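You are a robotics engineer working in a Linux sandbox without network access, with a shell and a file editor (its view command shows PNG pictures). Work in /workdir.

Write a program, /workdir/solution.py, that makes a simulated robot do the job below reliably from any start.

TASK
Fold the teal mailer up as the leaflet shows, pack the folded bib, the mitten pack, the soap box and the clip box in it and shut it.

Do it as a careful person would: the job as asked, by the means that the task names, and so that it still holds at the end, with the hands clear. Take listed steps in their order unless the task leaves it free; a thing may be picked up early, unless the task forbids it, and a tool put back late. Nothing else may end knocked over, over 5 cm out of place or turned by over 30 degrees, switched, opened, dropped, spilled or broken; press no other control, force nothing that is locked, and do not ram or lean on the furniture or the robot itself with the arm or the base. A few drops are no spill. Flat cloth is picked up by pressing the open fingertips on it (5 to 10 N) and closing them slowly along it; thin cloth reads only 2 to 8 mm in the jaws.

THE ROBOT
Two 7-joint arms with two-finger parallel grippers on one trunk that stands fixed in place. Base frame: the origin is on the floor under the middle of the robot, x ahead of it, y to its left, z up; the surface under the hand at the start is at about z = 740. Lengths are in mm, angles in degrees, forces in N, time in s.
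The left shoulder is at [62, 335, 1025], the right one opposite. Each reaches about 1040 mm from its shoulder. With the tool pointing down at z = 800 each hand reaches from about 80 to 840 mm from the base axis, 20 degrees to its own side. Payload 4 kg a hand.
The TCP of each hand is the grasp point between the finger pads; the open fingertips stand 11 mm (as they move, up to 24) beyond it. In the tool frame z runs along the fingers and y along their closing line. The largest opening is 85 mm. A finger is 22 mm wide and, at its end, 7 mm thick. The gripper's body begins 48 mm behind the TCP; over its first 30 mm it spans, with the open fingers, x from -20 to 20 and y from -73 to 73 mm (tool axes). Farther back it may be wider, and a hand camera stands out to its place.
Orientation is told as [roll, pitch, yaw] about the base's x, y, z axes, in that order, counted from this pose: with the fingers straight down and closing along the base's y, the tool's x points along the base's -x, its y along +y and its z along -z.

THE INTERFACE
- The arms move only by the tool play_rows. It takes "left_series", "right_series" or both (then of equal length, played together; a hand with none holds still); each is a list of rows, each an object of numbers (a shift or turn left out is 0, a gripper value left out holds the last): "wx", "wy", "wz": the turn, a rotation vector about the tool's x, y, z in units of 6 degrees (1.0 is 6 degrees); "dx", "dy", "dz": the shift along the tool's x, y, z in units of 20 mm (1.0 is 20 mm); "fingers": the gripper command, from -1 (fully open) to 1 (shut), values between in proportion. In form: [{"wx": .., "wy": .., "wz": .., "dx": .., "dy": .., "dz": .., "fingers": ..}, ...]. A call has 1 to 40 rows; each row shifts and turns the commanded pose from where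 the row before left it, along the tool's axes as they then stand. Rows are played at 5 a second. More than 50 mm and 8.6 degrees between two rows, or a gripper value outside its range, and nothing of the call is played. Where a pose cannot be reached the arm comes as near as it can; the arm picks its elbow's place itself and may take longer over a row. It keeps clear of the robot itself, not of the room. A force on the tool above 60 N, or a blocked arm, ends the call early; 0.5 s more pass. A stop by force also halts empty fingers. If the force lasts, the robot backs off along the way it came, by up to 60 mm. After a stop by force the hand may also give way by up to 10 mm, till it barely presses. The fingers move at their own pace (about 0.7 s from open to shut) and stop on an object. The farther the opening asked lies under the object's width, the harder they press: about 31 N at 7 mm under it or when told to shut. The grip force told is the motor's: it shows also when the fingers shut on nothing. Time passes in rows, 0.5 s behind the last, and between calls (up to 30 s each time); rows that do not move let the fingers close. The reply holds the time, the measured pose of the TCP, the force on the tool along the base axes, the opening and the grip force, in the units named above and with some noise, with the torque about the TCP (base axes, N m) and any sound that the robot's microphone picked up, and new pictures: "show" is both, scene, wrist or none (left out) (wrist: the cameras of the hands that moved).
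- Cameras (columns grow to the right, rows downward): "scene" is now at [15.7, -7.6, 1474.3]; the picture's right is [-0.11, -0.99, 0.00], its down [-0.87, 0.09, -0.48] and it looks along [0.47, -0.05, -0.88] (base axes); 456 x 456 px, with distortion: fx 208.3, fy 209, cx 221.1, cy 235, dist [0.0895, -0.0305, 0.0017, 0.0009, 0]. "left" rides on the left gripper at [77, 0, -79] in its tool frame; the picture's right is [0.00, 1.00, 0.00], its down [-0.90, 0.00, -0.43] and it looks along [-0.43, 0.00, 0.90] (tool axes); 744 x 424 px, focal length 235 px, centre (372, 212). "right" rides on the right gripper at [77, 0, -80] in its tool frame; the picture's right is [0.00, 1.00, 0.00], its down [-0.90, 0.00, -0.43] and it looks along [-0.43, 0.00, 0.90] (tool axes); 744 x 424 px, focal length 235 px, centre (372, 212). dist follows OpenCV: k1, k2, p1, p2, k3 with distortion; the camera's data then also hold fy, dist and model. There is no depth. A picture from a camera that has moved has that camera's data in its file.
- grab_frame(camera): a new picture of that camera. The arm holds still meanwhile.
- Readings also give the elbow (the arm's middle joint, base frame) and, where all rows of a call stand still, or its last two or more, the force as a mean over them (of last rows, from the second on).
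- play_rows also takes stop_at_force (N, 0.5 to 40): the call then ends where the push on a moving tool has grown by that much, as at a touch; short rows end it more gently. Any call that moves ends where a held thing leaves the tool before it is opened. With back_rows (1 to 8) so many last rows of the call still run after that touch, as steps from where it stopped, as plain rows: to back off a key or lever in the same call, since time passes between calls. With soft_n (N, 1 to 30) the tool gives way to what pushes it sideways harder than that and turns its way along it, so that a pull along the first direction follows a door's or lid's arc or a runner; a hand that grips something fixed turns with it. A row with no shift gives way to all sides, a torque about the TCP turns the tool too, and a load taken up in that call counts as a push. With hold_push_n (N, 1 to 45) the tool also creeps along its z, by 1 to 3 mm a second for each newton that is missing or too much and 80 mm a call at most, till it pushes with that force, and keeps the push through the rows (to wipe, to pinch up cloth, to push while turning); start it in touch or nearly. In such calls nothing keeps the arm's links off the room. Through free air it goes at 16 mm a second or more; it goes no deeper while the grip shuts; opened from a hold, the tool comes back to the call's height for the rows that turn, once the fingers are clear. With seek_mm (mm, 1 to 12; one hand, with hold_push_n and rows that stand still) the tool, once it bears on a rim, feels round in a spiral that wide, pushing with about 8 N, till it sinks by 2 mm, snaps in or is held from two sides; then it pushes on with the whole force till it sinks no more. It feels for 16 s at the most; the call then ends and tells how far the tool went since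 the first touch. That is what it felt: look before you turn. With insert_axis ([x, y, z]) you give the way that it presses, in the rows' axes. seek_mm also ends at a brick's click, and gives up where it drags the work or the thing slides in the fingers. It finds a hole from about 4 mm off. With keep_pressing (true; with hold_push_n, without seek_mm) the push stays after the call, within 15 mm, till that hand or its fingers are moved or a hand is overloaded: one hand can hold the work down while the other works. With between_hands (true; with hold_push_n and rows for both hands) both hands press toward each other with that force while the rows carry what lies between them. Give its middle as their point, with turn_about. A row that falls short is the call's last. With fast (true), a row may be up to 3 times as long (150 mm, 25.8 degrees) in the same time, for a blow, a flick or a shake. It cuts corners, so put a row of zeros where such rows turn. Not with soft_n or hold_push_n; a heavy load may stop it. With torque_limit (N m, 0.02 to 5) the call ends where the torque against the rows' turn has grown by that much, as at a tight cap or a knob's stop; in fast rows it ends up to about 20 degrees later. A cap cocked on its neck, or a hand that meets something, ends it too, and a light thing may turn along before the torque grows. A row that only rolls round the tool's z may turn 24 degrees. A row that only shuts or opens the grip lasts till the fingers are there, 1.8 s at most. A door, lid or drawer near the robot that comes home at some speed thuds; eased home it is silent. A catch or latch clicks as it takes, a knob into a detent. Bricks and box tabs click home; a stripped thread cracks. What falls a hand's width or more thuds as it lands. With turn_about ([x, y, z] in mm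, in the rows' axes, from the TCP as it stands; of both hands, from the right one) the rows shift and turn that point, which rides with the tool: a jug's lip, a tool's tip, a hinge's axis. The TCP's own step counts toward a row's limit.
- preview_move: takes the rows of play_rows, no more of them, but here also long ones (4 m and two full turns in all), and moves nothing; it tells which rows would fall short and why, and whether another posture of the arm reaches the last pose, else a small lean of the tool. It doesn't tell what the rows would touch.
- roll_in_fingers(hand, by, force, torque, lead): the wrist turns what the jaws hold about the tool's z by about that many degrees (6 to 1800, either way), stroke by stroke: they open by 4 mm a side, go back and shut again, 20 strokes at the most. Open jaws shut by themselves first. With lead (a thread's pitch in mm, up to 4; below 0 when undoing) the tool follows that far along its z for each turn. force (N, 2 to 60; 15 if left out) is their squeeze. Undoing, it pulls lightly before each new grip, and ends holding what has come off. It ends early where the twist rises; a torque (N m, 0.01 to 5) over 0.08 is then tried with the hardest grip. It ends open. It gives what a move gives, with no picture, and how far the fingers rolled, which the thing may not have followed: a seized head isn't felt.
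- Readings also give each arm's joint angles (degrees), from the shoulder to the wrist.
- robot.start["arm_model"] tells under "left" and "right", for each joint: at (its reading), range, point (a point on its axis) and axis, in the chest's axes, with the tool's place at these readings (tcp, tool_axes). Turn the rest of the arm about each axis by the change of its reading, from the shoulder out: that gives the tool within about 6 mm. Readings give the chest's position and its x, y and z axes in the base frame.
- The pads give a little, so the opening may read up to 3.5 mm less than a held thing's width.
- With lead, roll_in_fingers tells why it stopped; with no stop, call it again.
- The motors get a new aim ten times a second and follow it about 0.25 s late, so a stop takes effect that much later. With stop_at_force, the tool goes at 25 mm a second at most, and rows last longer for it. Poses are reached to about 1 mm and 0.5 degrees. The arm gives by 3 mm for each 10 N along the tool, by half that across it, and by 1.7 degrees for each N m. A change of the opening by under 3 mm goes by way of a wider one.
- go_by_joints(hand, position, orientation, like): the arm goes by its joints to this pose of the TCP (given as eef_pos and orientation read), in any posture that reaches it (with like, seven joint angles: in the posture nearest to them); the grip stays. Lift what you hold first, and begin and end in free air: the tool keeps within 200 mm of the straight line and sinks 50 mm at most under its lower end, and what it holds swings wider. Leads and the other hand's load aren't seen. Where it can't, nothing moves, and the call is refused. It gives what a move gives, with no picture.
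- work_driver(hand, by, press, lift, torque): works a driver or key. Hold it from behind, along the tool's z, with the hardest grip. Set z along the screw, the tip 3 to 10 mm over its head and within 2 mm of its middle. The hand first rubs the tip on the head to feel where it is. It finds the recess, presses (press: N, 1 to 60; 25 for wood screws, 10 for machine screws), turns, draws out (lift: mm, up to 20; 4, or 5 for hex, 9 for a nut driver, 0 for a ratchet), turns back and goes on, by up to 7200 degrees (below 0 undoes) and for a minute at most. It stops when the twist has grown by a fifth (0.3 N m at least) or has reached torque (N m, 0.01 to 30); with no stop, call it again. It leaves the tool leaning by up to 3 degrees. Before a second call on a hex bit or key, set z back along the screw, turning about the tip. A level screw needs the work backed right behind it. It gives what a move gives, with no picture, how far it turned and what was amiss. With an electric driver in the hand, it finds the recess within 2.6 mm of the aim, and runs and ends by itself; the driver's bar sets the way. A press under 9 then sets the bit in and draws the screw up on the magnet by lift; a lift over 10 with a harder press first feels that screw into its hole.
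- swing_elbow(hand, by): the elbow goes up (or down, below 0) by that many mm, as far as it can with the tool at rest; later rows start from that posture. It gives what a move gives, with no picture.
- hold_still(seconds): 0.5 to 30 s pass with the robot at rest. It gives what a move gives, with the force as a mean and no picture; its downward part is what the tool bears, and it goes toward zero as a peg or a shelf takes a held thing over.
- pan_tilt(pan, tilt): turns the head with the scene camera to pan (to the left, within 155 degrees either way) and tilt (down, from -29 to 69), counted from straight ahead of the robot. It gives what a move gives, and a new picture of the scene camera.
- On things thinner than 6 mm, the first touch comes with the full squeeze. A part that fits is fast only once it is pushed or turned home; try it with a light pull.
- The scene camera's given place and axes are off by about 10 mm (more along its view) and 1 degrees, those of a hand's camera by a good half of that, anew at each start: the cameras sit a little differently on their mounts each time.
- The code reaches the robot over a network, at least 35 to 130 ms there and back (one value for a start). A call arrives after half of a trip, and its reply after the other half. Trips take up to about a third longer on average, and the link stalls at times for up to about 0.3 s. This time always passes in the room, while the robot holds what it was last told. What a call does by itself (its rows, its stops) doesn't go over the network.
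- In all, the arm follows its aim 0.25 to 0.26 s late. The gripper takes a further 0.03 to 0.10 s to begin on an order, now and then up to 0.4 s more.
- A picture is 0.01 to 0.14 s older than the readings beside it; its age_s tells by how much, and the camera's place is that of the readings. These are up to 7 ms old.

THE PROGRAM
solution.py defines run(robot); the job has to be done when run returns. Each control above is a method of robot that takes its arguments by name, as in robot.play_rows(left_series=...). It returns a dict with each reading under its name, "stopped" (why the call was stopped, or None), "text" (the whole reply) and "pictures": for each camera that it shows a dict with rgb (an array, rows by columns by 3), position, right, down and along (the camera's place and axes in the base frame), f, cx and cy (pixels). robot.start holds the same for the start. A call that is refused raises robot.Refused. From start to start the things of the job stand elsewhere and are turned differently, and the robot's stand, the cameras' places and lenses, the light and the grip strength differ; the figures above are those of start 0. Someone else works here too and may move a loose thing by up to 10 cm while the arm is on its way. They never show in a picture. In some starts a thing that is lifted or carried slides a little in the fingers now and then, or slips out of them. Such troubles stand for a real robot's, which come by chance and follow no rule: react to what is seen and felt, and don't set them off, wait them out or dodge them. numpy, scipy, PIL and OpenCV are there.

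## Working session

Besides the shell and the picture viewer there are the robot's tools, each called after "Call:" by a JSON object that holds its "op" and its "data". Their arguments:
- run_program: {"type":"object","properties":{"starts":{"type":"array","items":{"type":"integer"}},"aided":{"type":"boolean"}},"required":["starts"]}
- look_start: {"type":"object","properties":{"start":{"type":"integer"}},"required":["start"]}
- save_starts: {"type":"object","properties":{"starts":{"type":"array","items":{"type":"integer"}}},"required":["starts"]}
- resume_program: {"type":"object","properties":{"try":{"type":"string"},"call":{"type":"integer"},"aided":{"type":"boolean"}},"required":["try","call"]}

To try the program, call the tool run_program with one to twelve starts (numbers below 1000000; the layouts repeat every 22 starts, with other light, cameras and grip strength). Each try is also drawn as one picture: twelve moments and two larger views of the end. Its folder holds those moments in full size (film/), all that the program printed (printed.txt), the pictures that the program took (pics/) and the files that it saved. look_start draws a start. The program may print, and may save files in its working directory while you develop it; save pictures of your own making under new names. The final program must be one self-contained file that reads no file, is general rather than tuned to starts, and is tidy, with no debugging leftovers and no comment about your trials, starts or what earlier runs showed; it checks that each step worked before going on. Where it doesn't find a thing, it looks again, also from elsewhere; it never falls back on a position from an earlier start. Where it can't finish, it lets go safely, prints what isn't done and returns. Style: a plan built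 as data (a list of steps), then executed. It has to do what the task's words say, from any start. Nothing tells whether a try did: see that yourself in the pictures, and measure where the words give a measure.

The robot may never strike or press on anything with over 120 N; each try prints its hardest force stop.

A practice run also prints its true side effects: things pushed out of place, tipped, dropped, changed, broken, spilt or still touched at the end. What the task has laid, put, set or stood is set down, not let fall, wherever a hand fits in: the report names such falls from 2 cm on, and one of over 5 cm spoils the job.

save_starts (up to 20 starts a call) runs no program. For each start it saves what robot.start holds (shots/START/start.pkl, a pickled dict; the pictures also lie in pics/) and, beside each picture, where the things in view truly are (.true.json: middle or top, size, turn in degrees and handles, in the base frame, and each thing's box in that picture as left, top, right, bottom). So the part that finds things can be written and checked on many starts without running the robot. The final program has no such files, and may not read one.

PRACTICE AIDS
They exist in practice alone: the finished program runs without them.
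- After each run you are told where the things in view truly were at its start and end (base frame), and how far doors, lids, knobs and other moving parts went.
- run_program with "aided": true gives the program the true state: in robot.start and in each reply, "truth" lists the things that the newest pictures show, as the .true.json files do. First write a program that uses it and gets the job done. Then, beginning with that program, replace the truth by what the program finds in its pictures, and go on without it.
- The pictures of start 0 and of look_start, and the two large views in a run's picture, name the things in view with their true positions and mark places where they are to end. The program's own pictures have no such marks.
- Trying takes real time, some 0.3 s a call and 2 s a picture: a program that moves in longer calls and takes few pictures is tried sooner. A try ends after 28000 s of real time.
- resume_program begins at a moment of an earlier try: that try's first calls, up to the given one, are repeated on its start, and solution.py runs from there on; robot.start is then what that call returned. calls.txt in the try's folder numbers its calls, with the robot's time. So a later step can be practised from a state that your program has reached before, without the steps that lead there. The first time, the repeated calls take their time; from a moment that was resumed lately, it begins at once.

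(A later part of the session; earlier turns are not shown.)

```bash
cd /workdir; ls; wc -l src/*.py; cat src/a_model.py src/b_hands.py
```

```text
dev
keep
pics
runs
shots
solution.py
src
start0
  129 src/a_model.py
  269 src/b_hands.py
  329 src/c_vision.py
  141 src/d_paths.py
  678 src/e_steps.py
   48 src/f_plan.py
 1594 total
"""Folds a roll-end mailer, packs four things into it and shuts it.

Lengths are in mm and angles in degrees. The table frame has u to the robot's right, v ahead of it and z up
from the table top. A place is (u, v, angle) in that frame. The mailer's own frame lies in the middle of its
base, with v toward the lid. Moves on the mailer are written for the right hand and mirrored for the left.
"""
import re
from collections import namedtuple
from itertools import product

import cv2
import numpy as np
from scipy.ndimage import gaussian_filter, map_coordinates, minimum_filter
from scipy.optimize import least_squares, minimize
from scipy.spatial.transform import Rotation


class Trouble(Exception):
    """A step has not come out as it should."""


# ---------------------------------------------------------------- geometry

def rotation(axis, angle):
    x, y, z = np.asarray(axis, float) / np.linalg.norm(axis)
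    cross = np.array([[0, -z, y], [z, 0, -x], [-y, x, 0]])
    return np.eye(3) + sin(angle) * cross + (1 - cos(angle)) * cross @ cross


def sin(angle):
    return np.sin(np.radians(angle))


def cos(angle):
    return np.cos(np.radians(angle))


def wrap(angle, period=360):
    return (angle + period / 2) % period - period / 2


def ramp(x, xs, ys):
    return float(np.interp(x, xs, ys))


def sweep(first, last, step):
    return np.linspace(first, last, int(np.ceil(abs(last - first) / step)) + 1)


def laid(place, points):
    """Points of a thing's own frame, in the table frame."""
    return np.asarray(points, float) @ rotation((0, 0, 1), place[2]).T + [place[0], place[1], 0]


def seen_from(place, points):
    """Points of the table frame, in a thing's own frame."""
    return (np.asarray(points, float) - [place[0], place[1], 0]) @ rotation((0, 0, 1), place[2])


def grid(us, vs, z):
    return np.stack(np.broadcast_arrays(us[None, :], vs[:, None], float(z)), -1)


# ---------------------------------------------------------------- the mailer and the goods

CARD = 2.7
Panel = namedtuple('Panel', 'parent hinge axis outline')


def blank_panels():
    """The panels of the flat blank, parents first; outlines run counter-clockwise."""
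    def whole(half):
        return half + [(-u, v) for u, v in half[::-1]]

    panels = {
        'base': (None, (0, 0), (1, 0), whole([(103.5, -60.5), (103.5, 60.5)])),
        'front': ('base', (0, -60.5), (-1, 0), whole([(100.7, -123), (100.7, -60.5)])),
        'back': ('base', (0, 60.5), (1, 0), whole([(100.7, 60.5), (100.7, 124)])),
        'lid': ('back', (0, 124), (1, 0), whole([(92.4, 124), (92.4, 241.3)])),
        'tuck': ('lid', (0, 241.3), (1, 0), whole([(87.3, 241.3), (87.3, 276), (85.6, 284.4), (80.9, 291.6),
                                                   (73.7, 296.3), (65.3, 298)])),
    }
    for side, sign in (('right', 1), ('left', -1)):
        for name, parent, outline in (
                ('front ear', 'front', [(100.7, -121), (131.5, -119), (156.1, -105.5), (156.1, -67.5),
                                        (152.5, -63.5), (100.7, -63.5)]),
                ('back ear', 'back', [(100.7, 63.5), (152.5, 63.5), (156.1, 67.5), (156.1, 106.3),
                                      (131.5, 119.7), (100.7, 122)]),
                ('outer', 'base', [(103.5, -61.7), (166.7, -61.7), (166.7, 61.7), (103.5, 61.7)]),
                ('top', side + ' outer', [(166.7, -57.3), (173.7, -57.3), (173.7, 57.3), (166.7, 57.3)]),
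                ('inner', side + ' top', [(173.7, -57), (233.8, -54.3), (233.8, 54.3), (173.7, 57)]),
                ('wing', 'lid', [(92.4, 127), (100, 127.5), (110, 132), (120, 139), (130, 149.5), (138, 161),
                                 (145.8, 177), (145.8, 215.5), (92.4, 234)])):
            panels[f'{side} {name}'] = (parent, (sign * outline[0][0], 0), (0, -sign),
                                        [(sign * u, v) for u, v in outline[::sign]])
    return {name: Panel(parent, np.r_[hinge, CARD / 2], np.r_[axis, 0], np.array(outline, float))
            for name, (parent, hinge, axis, outline) in panels.items()}


PANELS = blank_panels()


def folded(angles):
    """Turn and shift that take each panel from the flat blank to where these crease angles put it."""
    poses = {}
    for name, panel in PANELS.items():
        turn, shift = poses.get(panel.parent, (np.eye(3), np.zeros(3)))
        bend = rotation(panel.axis, angles.get(name, 0))
        poses[name] = (turn @ bend, shift + turn @ (panel.hinge - bend @ panel.hinge))
    return poses


def on_card(name, angles, point):
    """Where a point of the flat blank lies once it is folded."""
    turn, shift = folded(angles)[name]
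    return turn @ np.asarray(point, float) + shift


# Colours are log(red / green) and log(blue / green) under white light.
Good = namedtuple('Good', 'length width height colour banded')
GOODS = {
    'folded bib': Good(76, 44, 17, (0.14, -0.57), True),
    'mitten pack': Good(70, 42, 17, (0.3, 0.09), True),
    'soap box': Good(64, 40, 18, (0.0, 0.0), False),
    'clip box': Good(66, 36, 17, (-0.21, 0.21), False),
}
BAND_COLOUR = (0.22, -0.35)


# ---------------------------------------------------------------- the arms

HANDS = ('left', 'right')
TOOL_AT_REST = np.diag([-1.0, 1.0, -1.0])
TABLE_AXES = rotation((0, 0, 1), -90)
MIRROR = np.diag([-1.0, 1.0, 1.0])
WRIST = 309
LONGEST_REACH = 712

# A waypoint: the middle between the fingertips, the tool's axes, the opening, and mm to a row. None keeps a value.
To = namedtuple('To', 'tip turn width pace', defaults=(None, None, None, 30))
WAIT = To()


def other(hand):
    return HANDS[hand == 'left']


def finger_reach(width):
    """How far the fingertips stand beyond the TCP at this opening."""
    return np.sqrt(57.5 ** 2 - (37 - (85.4 - width) / 2) ** 2) - 33


def lean(toward, tilt, camera):
    """Tool axes: fingers down with the camera toward one bearing, then the hand leant toward another."""
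    x = np.array([cos(camera), sin(camera), 0])
    upright = np.column_stack([x, np.cross([0, 0, -1], x), [0, 0, -1]])
    return rotation((-sin(toward), cos(toward), 0), tilt) @ upright


def upright(camera):
    return lean(0, 0, camera)


class Arm:
    """Kinematics of one arm, used to pick its postures."""
    EASY = np.array([10, 45, -30, 80, 20, 70, 0.0])

    def __init__(self, model, chest):
        self.at, self.range = np.array(model['at']), np.array(model['range'])
        self.points, self.axes = np.array(model['point']) + chest, np.array(model['axis'])
        self.shoulder, self.tcp = self.points[1], np.array(model['tcp']) + chest
        self.turn = Rotation.from_matrix(np.array(model['tool_axes']).T).as_matrix()

    def _miss(self, joints, position, turn):
        """The tool's error at these joint angles, and its Jacobian."""
        bend, shift, points, axes = np.eye(3), np.zeros(3), [], []
        for point, axis, angle in zip(self.points, self.axes, joints - self.at):
            points.append(bend @ point + shift)
            axes.append(bend @ axis)
            step = rotation(axis, angle)
            bend, shift = bend @ step, shift + bend @ (point - step @ point)
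        tcp = bend @ self.tcp + shift
        error = np.r_[(position - tcp) / 300, Rotation.from_matrix(turn @ (bend @ self.turn).T).as_rotvec()]
        return error, np.vstack([np.cross(axes, tcp - np.array(points)).T / 300, np.array(axes).T])

    def posture(self, position, turn):
        """Joint angles for a pose, and how awkward they are (over 100: the pose is out of reach)."""
        found = []
        for roll in (0, -120, 120):
            joints = np.r_[self.EASY[:6], roll]
            for _ in range(60):
                error, jacobian = self._miss(joints, position, turn)
                if abs(error).max() < 1e-4:
                    break
                step = jacobian.T @ np.linalg.solve(jacobian @ jacobian.T + 1e-3 * np.eye(6), error)
                step *= min(1, 0.3 / max(abs(step).max(), 1e-9))
                joints = np.clip(joints + np.degrees(step), *self.range.T)
            cost = 1e4 * np.linalg.norm(error) + max(0, abs(joints[6]) - 160) + 0.05 * abs(joints[2] + 30)
            found.append((joints, cost))
        return min(found, key=lambda pair: pair[1])


class Body:
    """The robot, told and read in the table frame."""

    def __init__(self, robot):
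        self.robot, self.reading = robot, robot.start
        self.origin = np.array([0, 0, 740.0])
        chest = np.array(self.reading['chest position'])
        self.arms = {hand: Arm(self.reading['arm_model'][hand], chest) for hand in HANDS}
        self.aim = {hand: self.measured(hand) for hand in HANDS}
        self.opening = {hand: 85.0 for hand in HANDS}

    def call(self, control, **arguments):
        try:
            self.reading = {**self.reading, 'stopped': None, **getattr(self.robot, control)(**arguments)}
        except self.robot.Refused as refusal:
            raise Trouble(f'{control} was refused: {refusal}') from None
        return self.reading

    def measured(self, hand):
        """The TCP's position and the tool's axes in the base frame."""
        turn = Rotation.from_euler('xyz', self.reading[hand + '_orientation'], degrees=True).as_matrix()
        return np.array(self.reading[hand + '_eef_pos'], float), turn @ TOOL_AT_REST

    def width(self, hand):
        return max(0.0, self.reading[hand + '_width'])

    def force(self, hand):
        return np.array(self.reading[hand + '_wrist_force']) @ TABLE_AXES

    def pose(self, hand):
        """The fingertips' middle and the tool's axes."""
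        position, turn = self.measured(hand)
        tip = position + turn[:, 2] * finger_reach(self.width(hand))
        return (tip - self.origin) @ TABLE_AXES, TABLE_AXES.T @ turn

    def _tcp(self, tip, turn, width):
        turn = TABLE_AXES @ turn
        return self.origin + TABLE_AXES @ tip - turn[:, 2] * finger_reach(width), turn

    def _stations(self, hand, way):
        """One TCP pose and opening for each row along the waypoints."""
        position, turn = self.aim[hand]
        width = self.opening[hand]
        tip = (position + turn[:, 2] * finger_reach(width) - self.origin) @ TABLE_AXES
        turn, stations = TABLE_AXES.T @ turn, []
        for to in way:
            shift = np.zeros(3) if to.tip is None else np.asarray(to.tip, float) - tip
            swing = np.zeros(3) if to.turn is None else Rotation.from_matrix(turn.T @ to.turn).as_rotvec()
            spread = 0 if to.width is None else to.width - width
            count = int(np.ceil(max(1, np.linalg.norm(shift) / to.pace - 1e-6,
                                    np.degrees(np.linalg.norm(swing)) / 8, abs(spread) / 25)))
            for _ in range(count):
                tip, width = tip + shift / count, width + spread / count
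                turn = turn @ Rotation.from_rotvec(swing / count).as_matrix()
                stations.append((*self._tcp(tip, turn, width), width))
        return stations

    def _rows(self, hand, stations):
        (position, turn), width, rows = self.aim[hand], self.opening[hand], []
        for next_position, next_turn, next_width in stations:
            shift = (next_position - position) @ turn / 20
            swing = Rotation.from_matrix(turn.T @ next_turn).as_rotvec(degrees=True) / 6
            rows.append(dict(zip(('dx', 'dy', 'dz', 'wx', 'wy', 'wz'), map(float, np.r_[shift, swing]))))
            if abs(next_width - width) > 1e-6:
                rows[-1]['fingers'] = float(np.clip(1 - 2 * next_width / 85, -1, 1))
            position, turn, width = next_position, next_turn, next_width
        return rows

    def go(self, hand, way, **options):
        """Moves a hand along waypoints. Tells whether a stop_at_force ended the move."""
        stations = self._stations(hand, way)
        while stations:
            batch = stations[:40]
            reply = self.call('play_rows', **{hand + '_series': self._rows(hand, batch)}, **options)
            stop = re.search(r'stopped in row (\d+)', reply['text']) if reply['stopped'] else None
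            done = min(int(stop.group(1)), len(batch)) if stop else len(batch)
            self.aim[hand], self.opening[hand] = batch[done - 1][:2], batch[done - 1][2]
            if stop:
                position, turn = self.measured(hand)
                done = np.argmin([np.linalg.norm(p - position) + 150 * np.linalg.norm(t - turn)
                                  for p, t, _ in batch[:done]])
            stations = stations[done:]
            if reply['stopped'] or 'hold_push_n' in options:
                self.aim[hand] = self.measured(hand)
            if reply['stopped'] and 'as much as was asked' in reply['text']:
                return True
            if reply['stopped'] and 'left the tool' not in reply['text']:
                raise Trouble(f'the {hand} hand was stopped: {reply["stopped"]}')
            if 'out of reach' in reply['text']:
                miss = np.linalg.norm(self.measured(hand)[0] - self.aim[hand][0])
                self.aim[hand] = self.measured(hand)
                if miss > 8:
                    raise Trouble(f'the {hand} hand cannot reach where it should go')
        if np.linalg.norm(self.measured(hand)[0] - self.aim[hand][0]) > 2 + np.linalg.norm(self.force(hand)) / 1.2:
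            self.aim[hand] = self.measured(hand)
        return False

    def posture(self, hand, tip, turn, width):
        return self.arms[hand].posture(*self._tcp(np.asarray(tip, float), turn, width))

    def reaches(self, hand, tips, turn, width):
        """Whether the hand can go through these points with its axes kept, and some play to spare."""
        rolls = []
        for tip in tips[::-1]:
            position, axes = self._tcp(np.asarray(tip, float), turn, width)
            if np.linalg.norm(position - WRIST * axes[:, 2] - self.arms[hand].shoulder) > LONGEST_REACH:
                return False
            joints, cost = self.arms[hand].posture(position, axes)
            rolls.append(joints[6])
            if cost > 10 or np.ptp(rolls) > 120:
                return False
        return True

    def glide(self, hand, tip, turn):
        """Waypoints of a straight move that rolls the wrist the way round that its range allows."""
        (start, axes), arm = self.pose(hand), self.arms[hand]
        roll = self.posture(hand, tip, turn, self.opening[hand])[0][6] - self.reading[hand + '_joint angles'][6]
        roll *= arm.axes[6] @ arm.turn[:, 2]
        swing = Rotation.from_matrix(axes.T @ turn @ rotation((0, 0, 1), -roll)).as_rotvec()
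        return [To(start + share * (tip - start),
                   axes @ Rotation.from_rotvec(share * swing).as_matrix() @ rotation((0, 0, 1), share * roll), pace=20)
                for share in (0.25, 0.5, 0.75, 1)]

    def jump(self, hand, tip, turn):
        """Goes through free air by the joints, into the posture that suits the pose."""
        joints, _ = self.posture(hand, tip, turn, self.opening[hand])
        position, turn = self._tcp(np.asarray(tip, float), turn, self.opening[hand])
        orientation = Rotation.from_matrix(turn @ TOOL_AT_REST).as_euler('xyz', degrees=True)
        self.call('go_by_joints', hand=hand, position=position.tolist(), orientation=orientation.tolist(),
                  like=joints.tolist())
        self.aim[hand] = self.measured(hand)
        if self.reading['stopped']:
            raise Trouble(f'the {hand} hand was stopped: {self.reading["stopped"]}')

    def dwell(self, seconds):
        for _ in range(int(np.ceil(seconds / 30))):
            self.call('hold_still', seconds=seconds / np.ceil(seconds / 30))


class Tool:
    """One hand at work in the frame of a thing, mirrored or not."""

    def __init__(self, body, hand, place=(0, 0, 0), mirrored=False):
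        self.body, self.hand, self.place = body, hand, np.array(place, float)
        self.flip = MIRROR if mirrored else np.eye(3)
        self.axes = rotation((0, 0, 1), place[2]) @ self.flip
        self.unflip = np.diag([1.0, -1.0 if mirrored else 1.0, 1.0])

    def put(self, to):
        """A waypoint in the table frame."""
        return to._replace(tip=None if to.tip is None else laid(self.place, self.flip @ np.asarray(to.tip, float)),
                           turn=None if to.turn is None else self.axes @ to.turn @ self.unflip)

    @property
    def tip(self):
        return self.flip @ seen_from(self.place, self.body.pose(self.hand)[0])

    @property
    def width(self):
        return self.body.width(self.hand)

    @property
    def force(self):
        return self.body.force(self.hand) @ self.axes

    def go(self, *way, **options):
        return self.body.go(self.hand, [self.put(to) for to in way], **options)

    def rise(self, height):
        if self.tip[2] < height - 2:
            self.go(To([*self.tip[:2], height]))

    def fly(self, to, height):
        """Rises to a safe height and crosses to above a waypoint, taking on its axes and opening."""
        self.rise(height)
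        if to.width is not None and abs(to.width - self.body.opening[self.hand]) > 1:
            self.go(To(width=to.width))
        above = self.put(to._replace(tip=[*to.tip[:2], max(height, to.tip[2])]))
        self.body.jump(self.hand, above.tip, above.turn)

    def touch(self, tip, force):
        """Creeps toward a point till the push has grown by this force; tells whether it has."""
        return self.go(To(tip, pace=2), stop_at_force=force)

    def press(self, force, *way, keep=False):
        """Presses straight down with this force, while it moves along the waypoints."""
        down = self.body.pose(self.hand)[1].T @ [0, 0, -1.0]
        self.go(*(way or [WAIT] * 6), hold_push_n=force, insert_axis=down.tolist(), keep_pressing=keep)

    def grip(self, width=0):
        """Shuts the fingers on a thing of about this width; gives the width that they find."""
        self.go(To(width=width))
        self.body.call('play_rows', **{self.hand + '_series': [{'fingers': 1.0}, {'dx': 0.0}, {'dx': 0.0}]})
        return self.width
```

```bash
cd /workdir; cat src/c_vision.py
```

```text
# ---------------------------------------------------------------- seeing

def gripper_parts(width):
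    """Corner points of convex pieces that cover a hand, from its fingertips' middle along the tool's axes."""
    gap, reach = width / 2, finger_reach(width)
    ring = [(cos(a), sin(a)) for a in range(0, 360, 45)]
    parts = [[(r * c, r * s, -reach - back) for back, r in ((48, 46), (150, 54), (340, 58)) for c, s in ring],
             [(x, y, -reach - back) for x in (-58, 102) for y in (-26, 26) for back in (68, 150)]]
    for side in (1, -1):
        for half, profile in ((12, [(gap, 0), (gap + 8, 0), (gap + 9, -38), (gap, -38)]),
                              (15, [(gap + 7, -8), (gap + 33, -48), (gap + 33, -58), (gap, -52)]),
                              (21, [(gap, -40), (gap + 33, -48), (73, -95), (37, -reach - 88), (5, -reach - 78)])):
            parts.append([(x, side * y, z) for x in (-half, half) for y, z in profile])
    return [np.array(part, float) for part in parts]


class View:
    """A picture from a hand's camera. A lens holds that camera's errors: shift, turn and focal length."""

    def __init__(self, body, hand, lenses):
        picture = body.call('grab_frame', camera=hand)['pictures'][hand]
        self.hand, self.lenses = hand, lenses
        self.position = (np.array(picture['position']) - body.origin) @ TABLE_AXES
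        axes = np.column_stack([picture[key] for key in ('right', 'down', 'along')])
        self.axes = Rotation.from_matrix(TABLE_AXES.T @ axes).as_matrix()
        self.focal, self.centre = picture['f'], np.array([picture['cx'], picture['cy']]) - 0.5
        rgb = np.asarray(picture['rgb'], np.float32)
        self.hidden = self._hands_in_view(body, rgb.shape[:2])
        self.rgb = rgb / self._table_colour(rgb)
        red, green, blue = np.moveaxis(gaussian_filter(self.rgb, (0.6, 0.6, 0)), -1, 0)
        self.teal = (green + blue) / 2 - red
        self.is_teal = (self.teal > 0.17 * (green + blue) + 0.015) & (abs(green - blue) < 0.3 * green)

    def _table_colour(self, rgb):
        pixels = rgb[::4, ::4][~self.hidden[::4, ::4]]
        pale = pixels[np.ptp(pixels, axis=1) < 0.3 * pixels.max(1)]
        return np.median(pale[pale.sum(1) >= np.percentile(pale.sum(1), 60)], axis=0)

    def _hands_in_view(self, body, shape):
        mask = np.zeros(shape, np.uint8)
        for hand in HANDS:
            tip, turn = body.pose(hand)
            for part in gripper_parts(body.width(hand))[2 if hand == self.hand else 0:]:
                points = tip + part @ turn.T
                if ((points - self.position) @ self.axes[:, 2]).max() > 20:
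                    pixels = np.clip(self.project(points), -3e4, 3e4).astype(np.int32)
                    cv2.fillConvexPoly(mask, cv2.convexHull(pixels), 1)
        return cv2.dilate(mask, np.ones((15, 15), np.uint8)) > 0

    def camera(self, lens=None):
        lens = self.lenses[self.hand] if lens is None else lens
        return (self.position + self.axes @ lens[:3],
                self.axes @ Rotation.from_rotvec(lens[3:6], degrees=True).as_matrix(),
                self.focal * (1 + lens[6] / 100))

    def project(self, points, lens=None):
        position, axes, focal = self.camera(lens)
        local = (points - position) @ axes
        return self.centre + focal * local[..., :2] / np.maximum(local[..., 2:], 4)

    def rays(self, pixels):
        position, axes, focal = self.camera()
        return position, np.c_[(pixels - self.centre) / focal, np.ones(len(pixels))] @ axes.T

    def sample(self, image, pixels, outside=0.0, order=1):
        return map_coordinates(image, [pixels[..., 1], pixels[..., 0]], output=np.float32, order=order, cval=outside)

    def shows(self, pixels):
        return self.sample(self.hidden, pixels, outside=1, order=0) == 0

    def from_above(self, points):
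        """The colours at a grid of points, and where they are seen."""
        pixels = self.project(points).astype(np.float32)
        return cv2.remap(self.rgb.astype(np.float32), pixels, None, cv2.INTER_LINEAR), self.shows(pixels)


class Card:
    """The mailer as the cameras see it: slabs with teal faces and folds, and brown cut edges."""

    def __init__(self):
        self.planes, self.brown, rims = {}, {}, []
        for index, (name, panel) in enumerate(PANELS.items()):
            creases = [p for p in PANELS.values() if p.parent == name] + [panel] * bool(panel.parent)
            planes, brown = [(0, 0, 1, CARD), (0, 0, -1, 0)], [False, False]
            for start, end in zip(panel.outline, np.roll(panel.outline, -1, axis=0)):
                length = np.linalg.norm(end - start)
                along = (end - start) / length
                planes.append((along[1], -along[0], 0, along[1] * start[0] - along[0] * start[1]))
                brown.append(not any(abs((np.array([start, end]) - p.hinge[:2]) @ p.axis[1::-1]).max() < 0.1
                                     for p in creases))
                count = int(np.ceil(length / 4))
                rims += [(index, *(start + along * length * (k + 0.5) / count), z, *along, 0)
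                         for k in range(count) for z in (0, CARD)]
            self.planes[name], self.brown[name] = np.array(planes, float), np.array(brown)
        rims = np.array(rims)
        self.panel, self.points, self.tangents = rims[:, 0].astype(int), rims[:, 1:4], rims[:, 4:]

    def rim(self, place, angles, chosen, ahead=0):
        """Chosen points on the panels' rims, in the table frame."""
        turns, shifts = map(np.array, zip(*folded(angles).values()))
        panel, flat = self.panel[chosen], self.points[chosen] + ahead * self.tangents[chosen]
        return laid(place, np.einsum('nij,nj->ni', turns[panel], flat) + shifts[panel])

    def hit(self, place, angles, start, rays):
        """How deep each ray first meets the card, and whether it is teal there."""
        start, rays = seen_from(place, start), rays @ rotation((0, 0, 1), place[2])
        depth, teal = np.full(len(rays), np.inf), np.zeros(len(rays), bool)
        for name, (turn, shift) in folded(angles).items():
            normals = self.planes[name][:, :3] @ turn.T
            rate = rays @ normals.T + 1e-12
            cross = (self.planes[name][:, 3] - normals @ (start - shift)) / rate
            entries = np.where(rate < 0, cross, -np.inf)
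            entry = entries.max(1)
            nearer = (entry < np.where(rate > 0, cross, np.inf).min(1)) & (entry > 0) & (entry < depth)
            depth[nearer], teal[nearer] = entry[nearer], ~self.brown[name][entries[nearer].argmax(1)]
        return depth, teal

    def borders(self, view, place, angles, names=PANELS):
        """The rim points at which the view should show teal ending: their indices, pixels and outward normals."""
        chosen = np.flatnonzero(np.isin(self.panel, [list(PANELS).index(name) for name in names]))
        points = self.rim(place, angles, chosen)
        pixels = view.project(points)
        along = view.project(self.rim(place, angles, chosen, ahead=1)) - pixels
        scale = np.linalg.norm(along, axis=1)
        position, axes, focal = view.camera()
        depth = (points - position) @ axes[:, 2]
        keep = view.shows(pixels) & (depth > 30) & (scale * depth / focal > 0.3)
        chosen, pixels, depth = chosen[keep], pixels[keep], depth[keep]
        normals = along[keep, ::-1] * [1, -1] / scale[keep, None]
        (near_a, teal_a), (near_b, teal_b) = (self.hit(place, angles, *view.rays(pixels + side * normals))
                                              for side in (-0.5, 0.5))
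        keep = (teal_a != teal_b) & (abs(np.minimum(near_a, near_b) - depth) < 6)
        return chosen[keep], pixels[keep], (normals * np.where(teal_a, 1, -1)[:, None])[keep]

    @staticmethod
    def _drop(view, pixels, normals, offsets):
        """How much the teal falls off outward, at these offsets along the normals."""
        line = pixels[:, None] + normals[:, None] * offsets[None, :, None]
        inner, outer = line - normals[:, None], line + normals[:, None]
        return (view.sample(view.teal, inner) - view.sample(view.teal, outer)) * view.shows(inner) * view.shows(outer)

    def _match(self, view, place, angles, reach):
        chosen, pixels, normals = self.borders(view, place, angles)
        offsets = np.arange(-reach - 1, reach + 1.01, 0.25)
        drop = self._drop(view, pixels, normals, offsets)
        best = (drop * (1 - 0.5 * (offsets / (reach + 1)) ** 2)).argmax(1)
        peak = drop[np.arange(len(best)), best]
        weights = np.clip(drop - 0.6 * peak[:, None], 1e-9, None) * (abs(offsets - offsets[best, None]) < 2)
        offset = weights @ offsets / weights.sum(1)
        good = (peak > 0.035) & (abs(offset) < reach)
        return chosen[good], (pixels + normals * offset[:, None])[good], normals[good]

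    def support(self, views, place, angles, names=PANELS):
        """For each border point that the views should show, from 0 to 1 how clearly they do."""
        drops = [self._drop(view, *self.borders(view, place, angles, names)[1:], np.array([-0.7, 0, 0.7])).max(1)
                 for view in views]
        return np.clip(np.concatenate(drops) / 0.07, 0, 1)

    def scan(self, views, place, angles, name, low, high):
        """The angle of one crease, between two bounds, that suits the views best; near its guess if none does."""
        names = [name]
        for child, panel in PANELS.items():
            if panel.parent in names:
                names.append(child)
        trials = sweep(low, high, 1.5 if len(names) == 1 else 0.7)
        scores = [(self.support(views, place, {**angles, name: a}, names) - 0.3).sum() for a in trials]
        return float(trials[np.argmax(gaussian_filter(scores, 0.7) - 0.1 * abs(trials - angles[name]))])

    def fit(self, views, place, angles, free=(), lenses=None, reaches=(6, 3, 2)):
        """Refines the place and the free crease angles; with lenses, the cameras' errors as well."""
        hands = sorted({view.hand for view in views}) if lenses else []
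        start = np.r_[place, [angles.get(name, 0) for name in free], np.zeros(7 * len(hands))]
        spread = np.r_[30, 30, 10, [3] * len(free), [4, 4, 5, 0.6, 0.6, 0.6, 0.5] * len(hands)]

        def unpack(x):
            return (x[:3], {**angles, **dict(zip(free, x[3:]))},
                    dict(zip(hands, x[3 + len(free):].reshape(-1, 7))))

        def misses(x, scale):
            """Pixel misses, with the large ones played down, and the pull toward the starting values."""
            place, angles, lens = unpack(x)
            pixels = np.concatenate([
                ((view.project(self.rim(place, angles, chosen), lens.get(view.hand)) - found) * normals).sum(1)
                for view, (chosen, found, normals) in zip(views, matches)])
            return np.r_[np.sign(pixels) * scale * np.sqrt(np.log1p((pixels / scale) ** 2)), 0.3 * (x - start) / spread]

        x = np.concatenate([start[:3 + len(free)]] + [lenses[hand] for hand in hands])
        for reach in reaches:
            matches = [self._match(view, *unpack(x)[:2], reach) for view in views]
            x = least_squares(misses, x, args=(reach / 4,), x_scale=spread, max_nfev=12).x
            if lenses:
                lenses.update(unpack(x)[2])
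        return unpack(x)[:2]

    def search(self, views, guess, angles, shift, swing):
        """The rough place, within a shift and a swing of the guess, at which the card covers the teal in view."""
        floor = grid(np.arange(-290, 291, 20.0), np.arange(-190, 391, 20.0), 0).reshape(-1, 3)
        probes = []
        for view in views:
            start = view.camera()[0]
            rays = laid(guess, floor) - start
            depth, _ = self.hit(guess, angles, start, rays)
            covered = np.isfinite(depth)
            near = cv2.dilate(covered.reshape(30, 30).astype(np.uint8), np.ones((5, 5), np.uint8)).ravel() > 0
            points = seen_from(guess, start + rays * np.where(covered, depth, 1)[:, None])
            vote = gaussian_filter(np.where(view.hidden, 0, 2.0 * view.is_teal - 1), 2)
            probes.append((view, vote, points[near], np.where(covered, 1.0, -1.0)[near]))
        best = np.array(guess, float)
        for step, turn in ((16, 8), (4, 2)):
            shifts = grid(sweep(-shift, shift, step), sweep(-shift, shift, step), 0).reshape(-1, 3)
            trials = []
            for angle in best[2] + sweep(-swing, swing, turn):
                scores = sum(view.sample(vote, view.project(laid((*best[:2], angle), points) + shifts[:, None]))
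                             @ signs for view, vote, points, signs in probes)
                trials.append((scores.max(), *(best[:2] + shifts[scores.argmax(), :2]), angle))
            best, shift, swing = np.array(max(trials)[1:]), step, turn
        return np.r_[best[:2], wrap(best[2])]


def teal_middle(views):
    """The middle of the largest patch of teal on the table, or None."""
    points = grid(np.arange(-700, 700, 5.0), np.arange(150, 1000, 5.0), CARD)
    votes = 0
    for view in views:
        pixels = view.project(points)
        votes = votes + (2 * view.sample(view.is_teal, pixels, order=0) - 1) * view.shows(pixels)
    count, labels, stats, _ = cv2.connectedComponentsWithStats((votes > 0).astype(np.uint8))
    if count < 2 or stats[1:, cv2.CC_STAT_AREA].max() * 25 < 30000:
        return None
    return points[labels == 1 + stats[1:, cv2.CC_STAT_AREA].argmax()].mean(0)


def table_edge(views, place):
    """The table's near edge by the mailer, as a place on it whose v points into the table, or None."""
    best = (0, None)
    for angle in np.arange(-50, 50.1, 1.0):
        depths = np.arange(-330, 0, 2.0)
        points = laid((*place[:2], angle), grid(np.arange(-330, 331, 10.0), depths, 0))
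        rises, counts = 0, 0
        for view in views:
            rgb, seen = view.from_above(points)
            seen &= view.sample(view.is_teal, view.project(points), order=0) == 0
            light = np.log(rgb.mean(-1) + 0.03)
            usable = seen[4:] & seen[:-4] & (rgb[4:].min(-1) > 0.6)
            rises = rises + (np.clip(light[4:] - light[:-4], -0.1, 0.35) * usable).sum(1)
            counts = counts + seen[4:].sum(1)
        scores = gaussian_filter(rises / (counts + 20), 1.5)
        if scores.max() > best[0]:
            best = (scores.max(), np.r_[laid((*place[:2], angle), [0, depths[2 + scores.argmax()], 0])[:2], angle])
    return best[1] if best[0] > 0.06 else None


def likeness(rgb, good, pitch):
    """Two maps: how much each colour stands out as the top of this good, and how well it tells it from others."""
    logs = np.log(gaussian_filter(rgb, (0.7, 0.7, 0)) + 0.02)
    tint = logs[..., ::2] - logs[..., 1:2]

    def near(colour):
        return np.exp(-((tint - colour) ** 2).sum(-1) / (2 * (0.06 + 0.15 * np.linalg.norm(colour)) ** 2))

    light = logs.max(-1)
    if not any(good.colour):
        blue = gaussian_filter(tint[..., 1] - tint[..., 0], 2 / pitch)
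        printed = np.clip((blue - minimum_filter(blue, int(24 / pitch))) / 0.06, 0, 1) * (abs(blue) < 0.25)
        return 3 * np.maximum(light, -0.7), gaussian_filter(printed, 3 / pitch) * np.clip(2 + 2.5 * light, 0, 1)
    own = near(good.colour)
    body = np.maximum(own, near(BAND_COLOUR)) if good.banded else own
    return body * np.clip(1.3 + light, 0, 1.3), own


def good_score(maps, good, trials):
    """How well the top of a good fits maps from likeness() at trial places, given in the maps' own mm."""
    stands_out, own, seen, pitch, eye = maps
    half = np.array([good.length, good.width]) / 2
    turns = np.stack([[cos(trials[:, 2]), sin(trials[:, 2])], [-sin(trials[:, 2]), cos(trials[:, 2])]])

    def at(image, points, below=0):
        spots = np.einsum('pi,ijn->npj', points, turns) + trials[:, None, :2]
        cells = (spots + (eye[:2] - spots) * below / (eye[2] + below)) / pitch
        return map_coordinates(image, [cells[..., 1], cells[..., 0]], output=np.float32, order=1, mode='nearest')

    spread, gap, steps, visible = np.linspace(-0.85, 0.85, 9), 1 + 1.2 * pitch, [], 1
    for normal in np.array([(1, 0), (-1, 0), (0, 1), (0, -1)]):
        side = (normal + spread[:, None] * normal[::-1]) * half
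        inside = at(stands_out, side - gap * normal)
        steps.append(np.max([np.tanh(inside - at(stands_out, side + gap * normal, below)).mean(1) * weight
                             for below, weight in ((0, 1), (good.height, 0.8))], axis=0))
        visible = visible * at(seen, side + gap * normal).min(1)
    us, vs = ((0.7, 0.85), (0.2, 0.7)) if good.banded else ((0.2, 0.55), (0.2, 0.45))
    inside = np.array([(a * u, b * v) for u, v, a, b in product(us, vs, (-1, 1), (-1, 1))]) * half
    return (np.mean(steps, axis=0) + np.min(steps, axis=0)) / 2 * at(own, inside).mean(1) * visible


def find_good(views, name, middle, reach, floor=0.0):
    """The best place of a good within reach (u, v) of a middle, and a score of how well it fits."""
    good, best = GOODS[name], (None, 0)
    pitch = 1.0 if max(reach) < 150 else 2.0
    corner = np.asarray(middle[:2], float) - reach - 50
    us, vs = (np.arange(0, 2 * side + 100, pitch) for side in reach)
    for view in views:
        rgb, seen = view.from_above(grid(corner[0] + us, corner[1] + vs, floor + good.height))
        eye = view.camera()[0] - [*corner, floor + good.height]
        maps = (*likeness(rgb, good, pitch), seen.astype(np.float32), pitch, eye)
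        mark = gaussian_filter(maps[1] * seen, (26 if good.banded else 14) / pitch)
        peaks = np.argwhere((mark == cv2.dilate(mark, np.ones((15, 15)))) & seen & (mark > 0.2 * mark.max()))
        for row, column in sorted(peaks, key=lambda cell: -mark[tuple(cell)])[:4 if any(good.colour) else 16]:
            offsets = sweep(-18, 18, 3)
            trials = np.stack(np.meshgrid(us[column] + offsets, vs[row] + offsets, np.arange(0, 180, 7.5)),
                              -1).reshape(-1, 3)
            start = trials[good_score(maps, good, trials).argmax()]
            tuned = minimize(lambda x: -good_score(maps, good, x[None])[0], start, method='Nelder-Mead',
                             options=dict(initial_simplex=start + 2 * np.eye(4, 3), xatol=0.1, maxfev=80))
            place = tuned.x + [*corner, 0]
            if -tuned.fun > best[1] and (abs(place[:2] - middle[:2]) <= reach).all():
                best = (place, -tuned.fun)
    return best


def bare_table(views, points):
    """Which points of a grid on the table top any view shows as bare table."""
    bare = False
    for view in views:
        rgb, seen = view.from_above(points)
        light = gaussian_filter(np.log(rgb.mean(-1) + 0.03), 0.7)
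        bare = bare | (seen & (rgb.min(-1) > 0.65) & (np.ptp(rgb, axis=-1) < 0.12)
                       & (np.hypot(*np.gradient(light)) < 0.04))
    return bare
```

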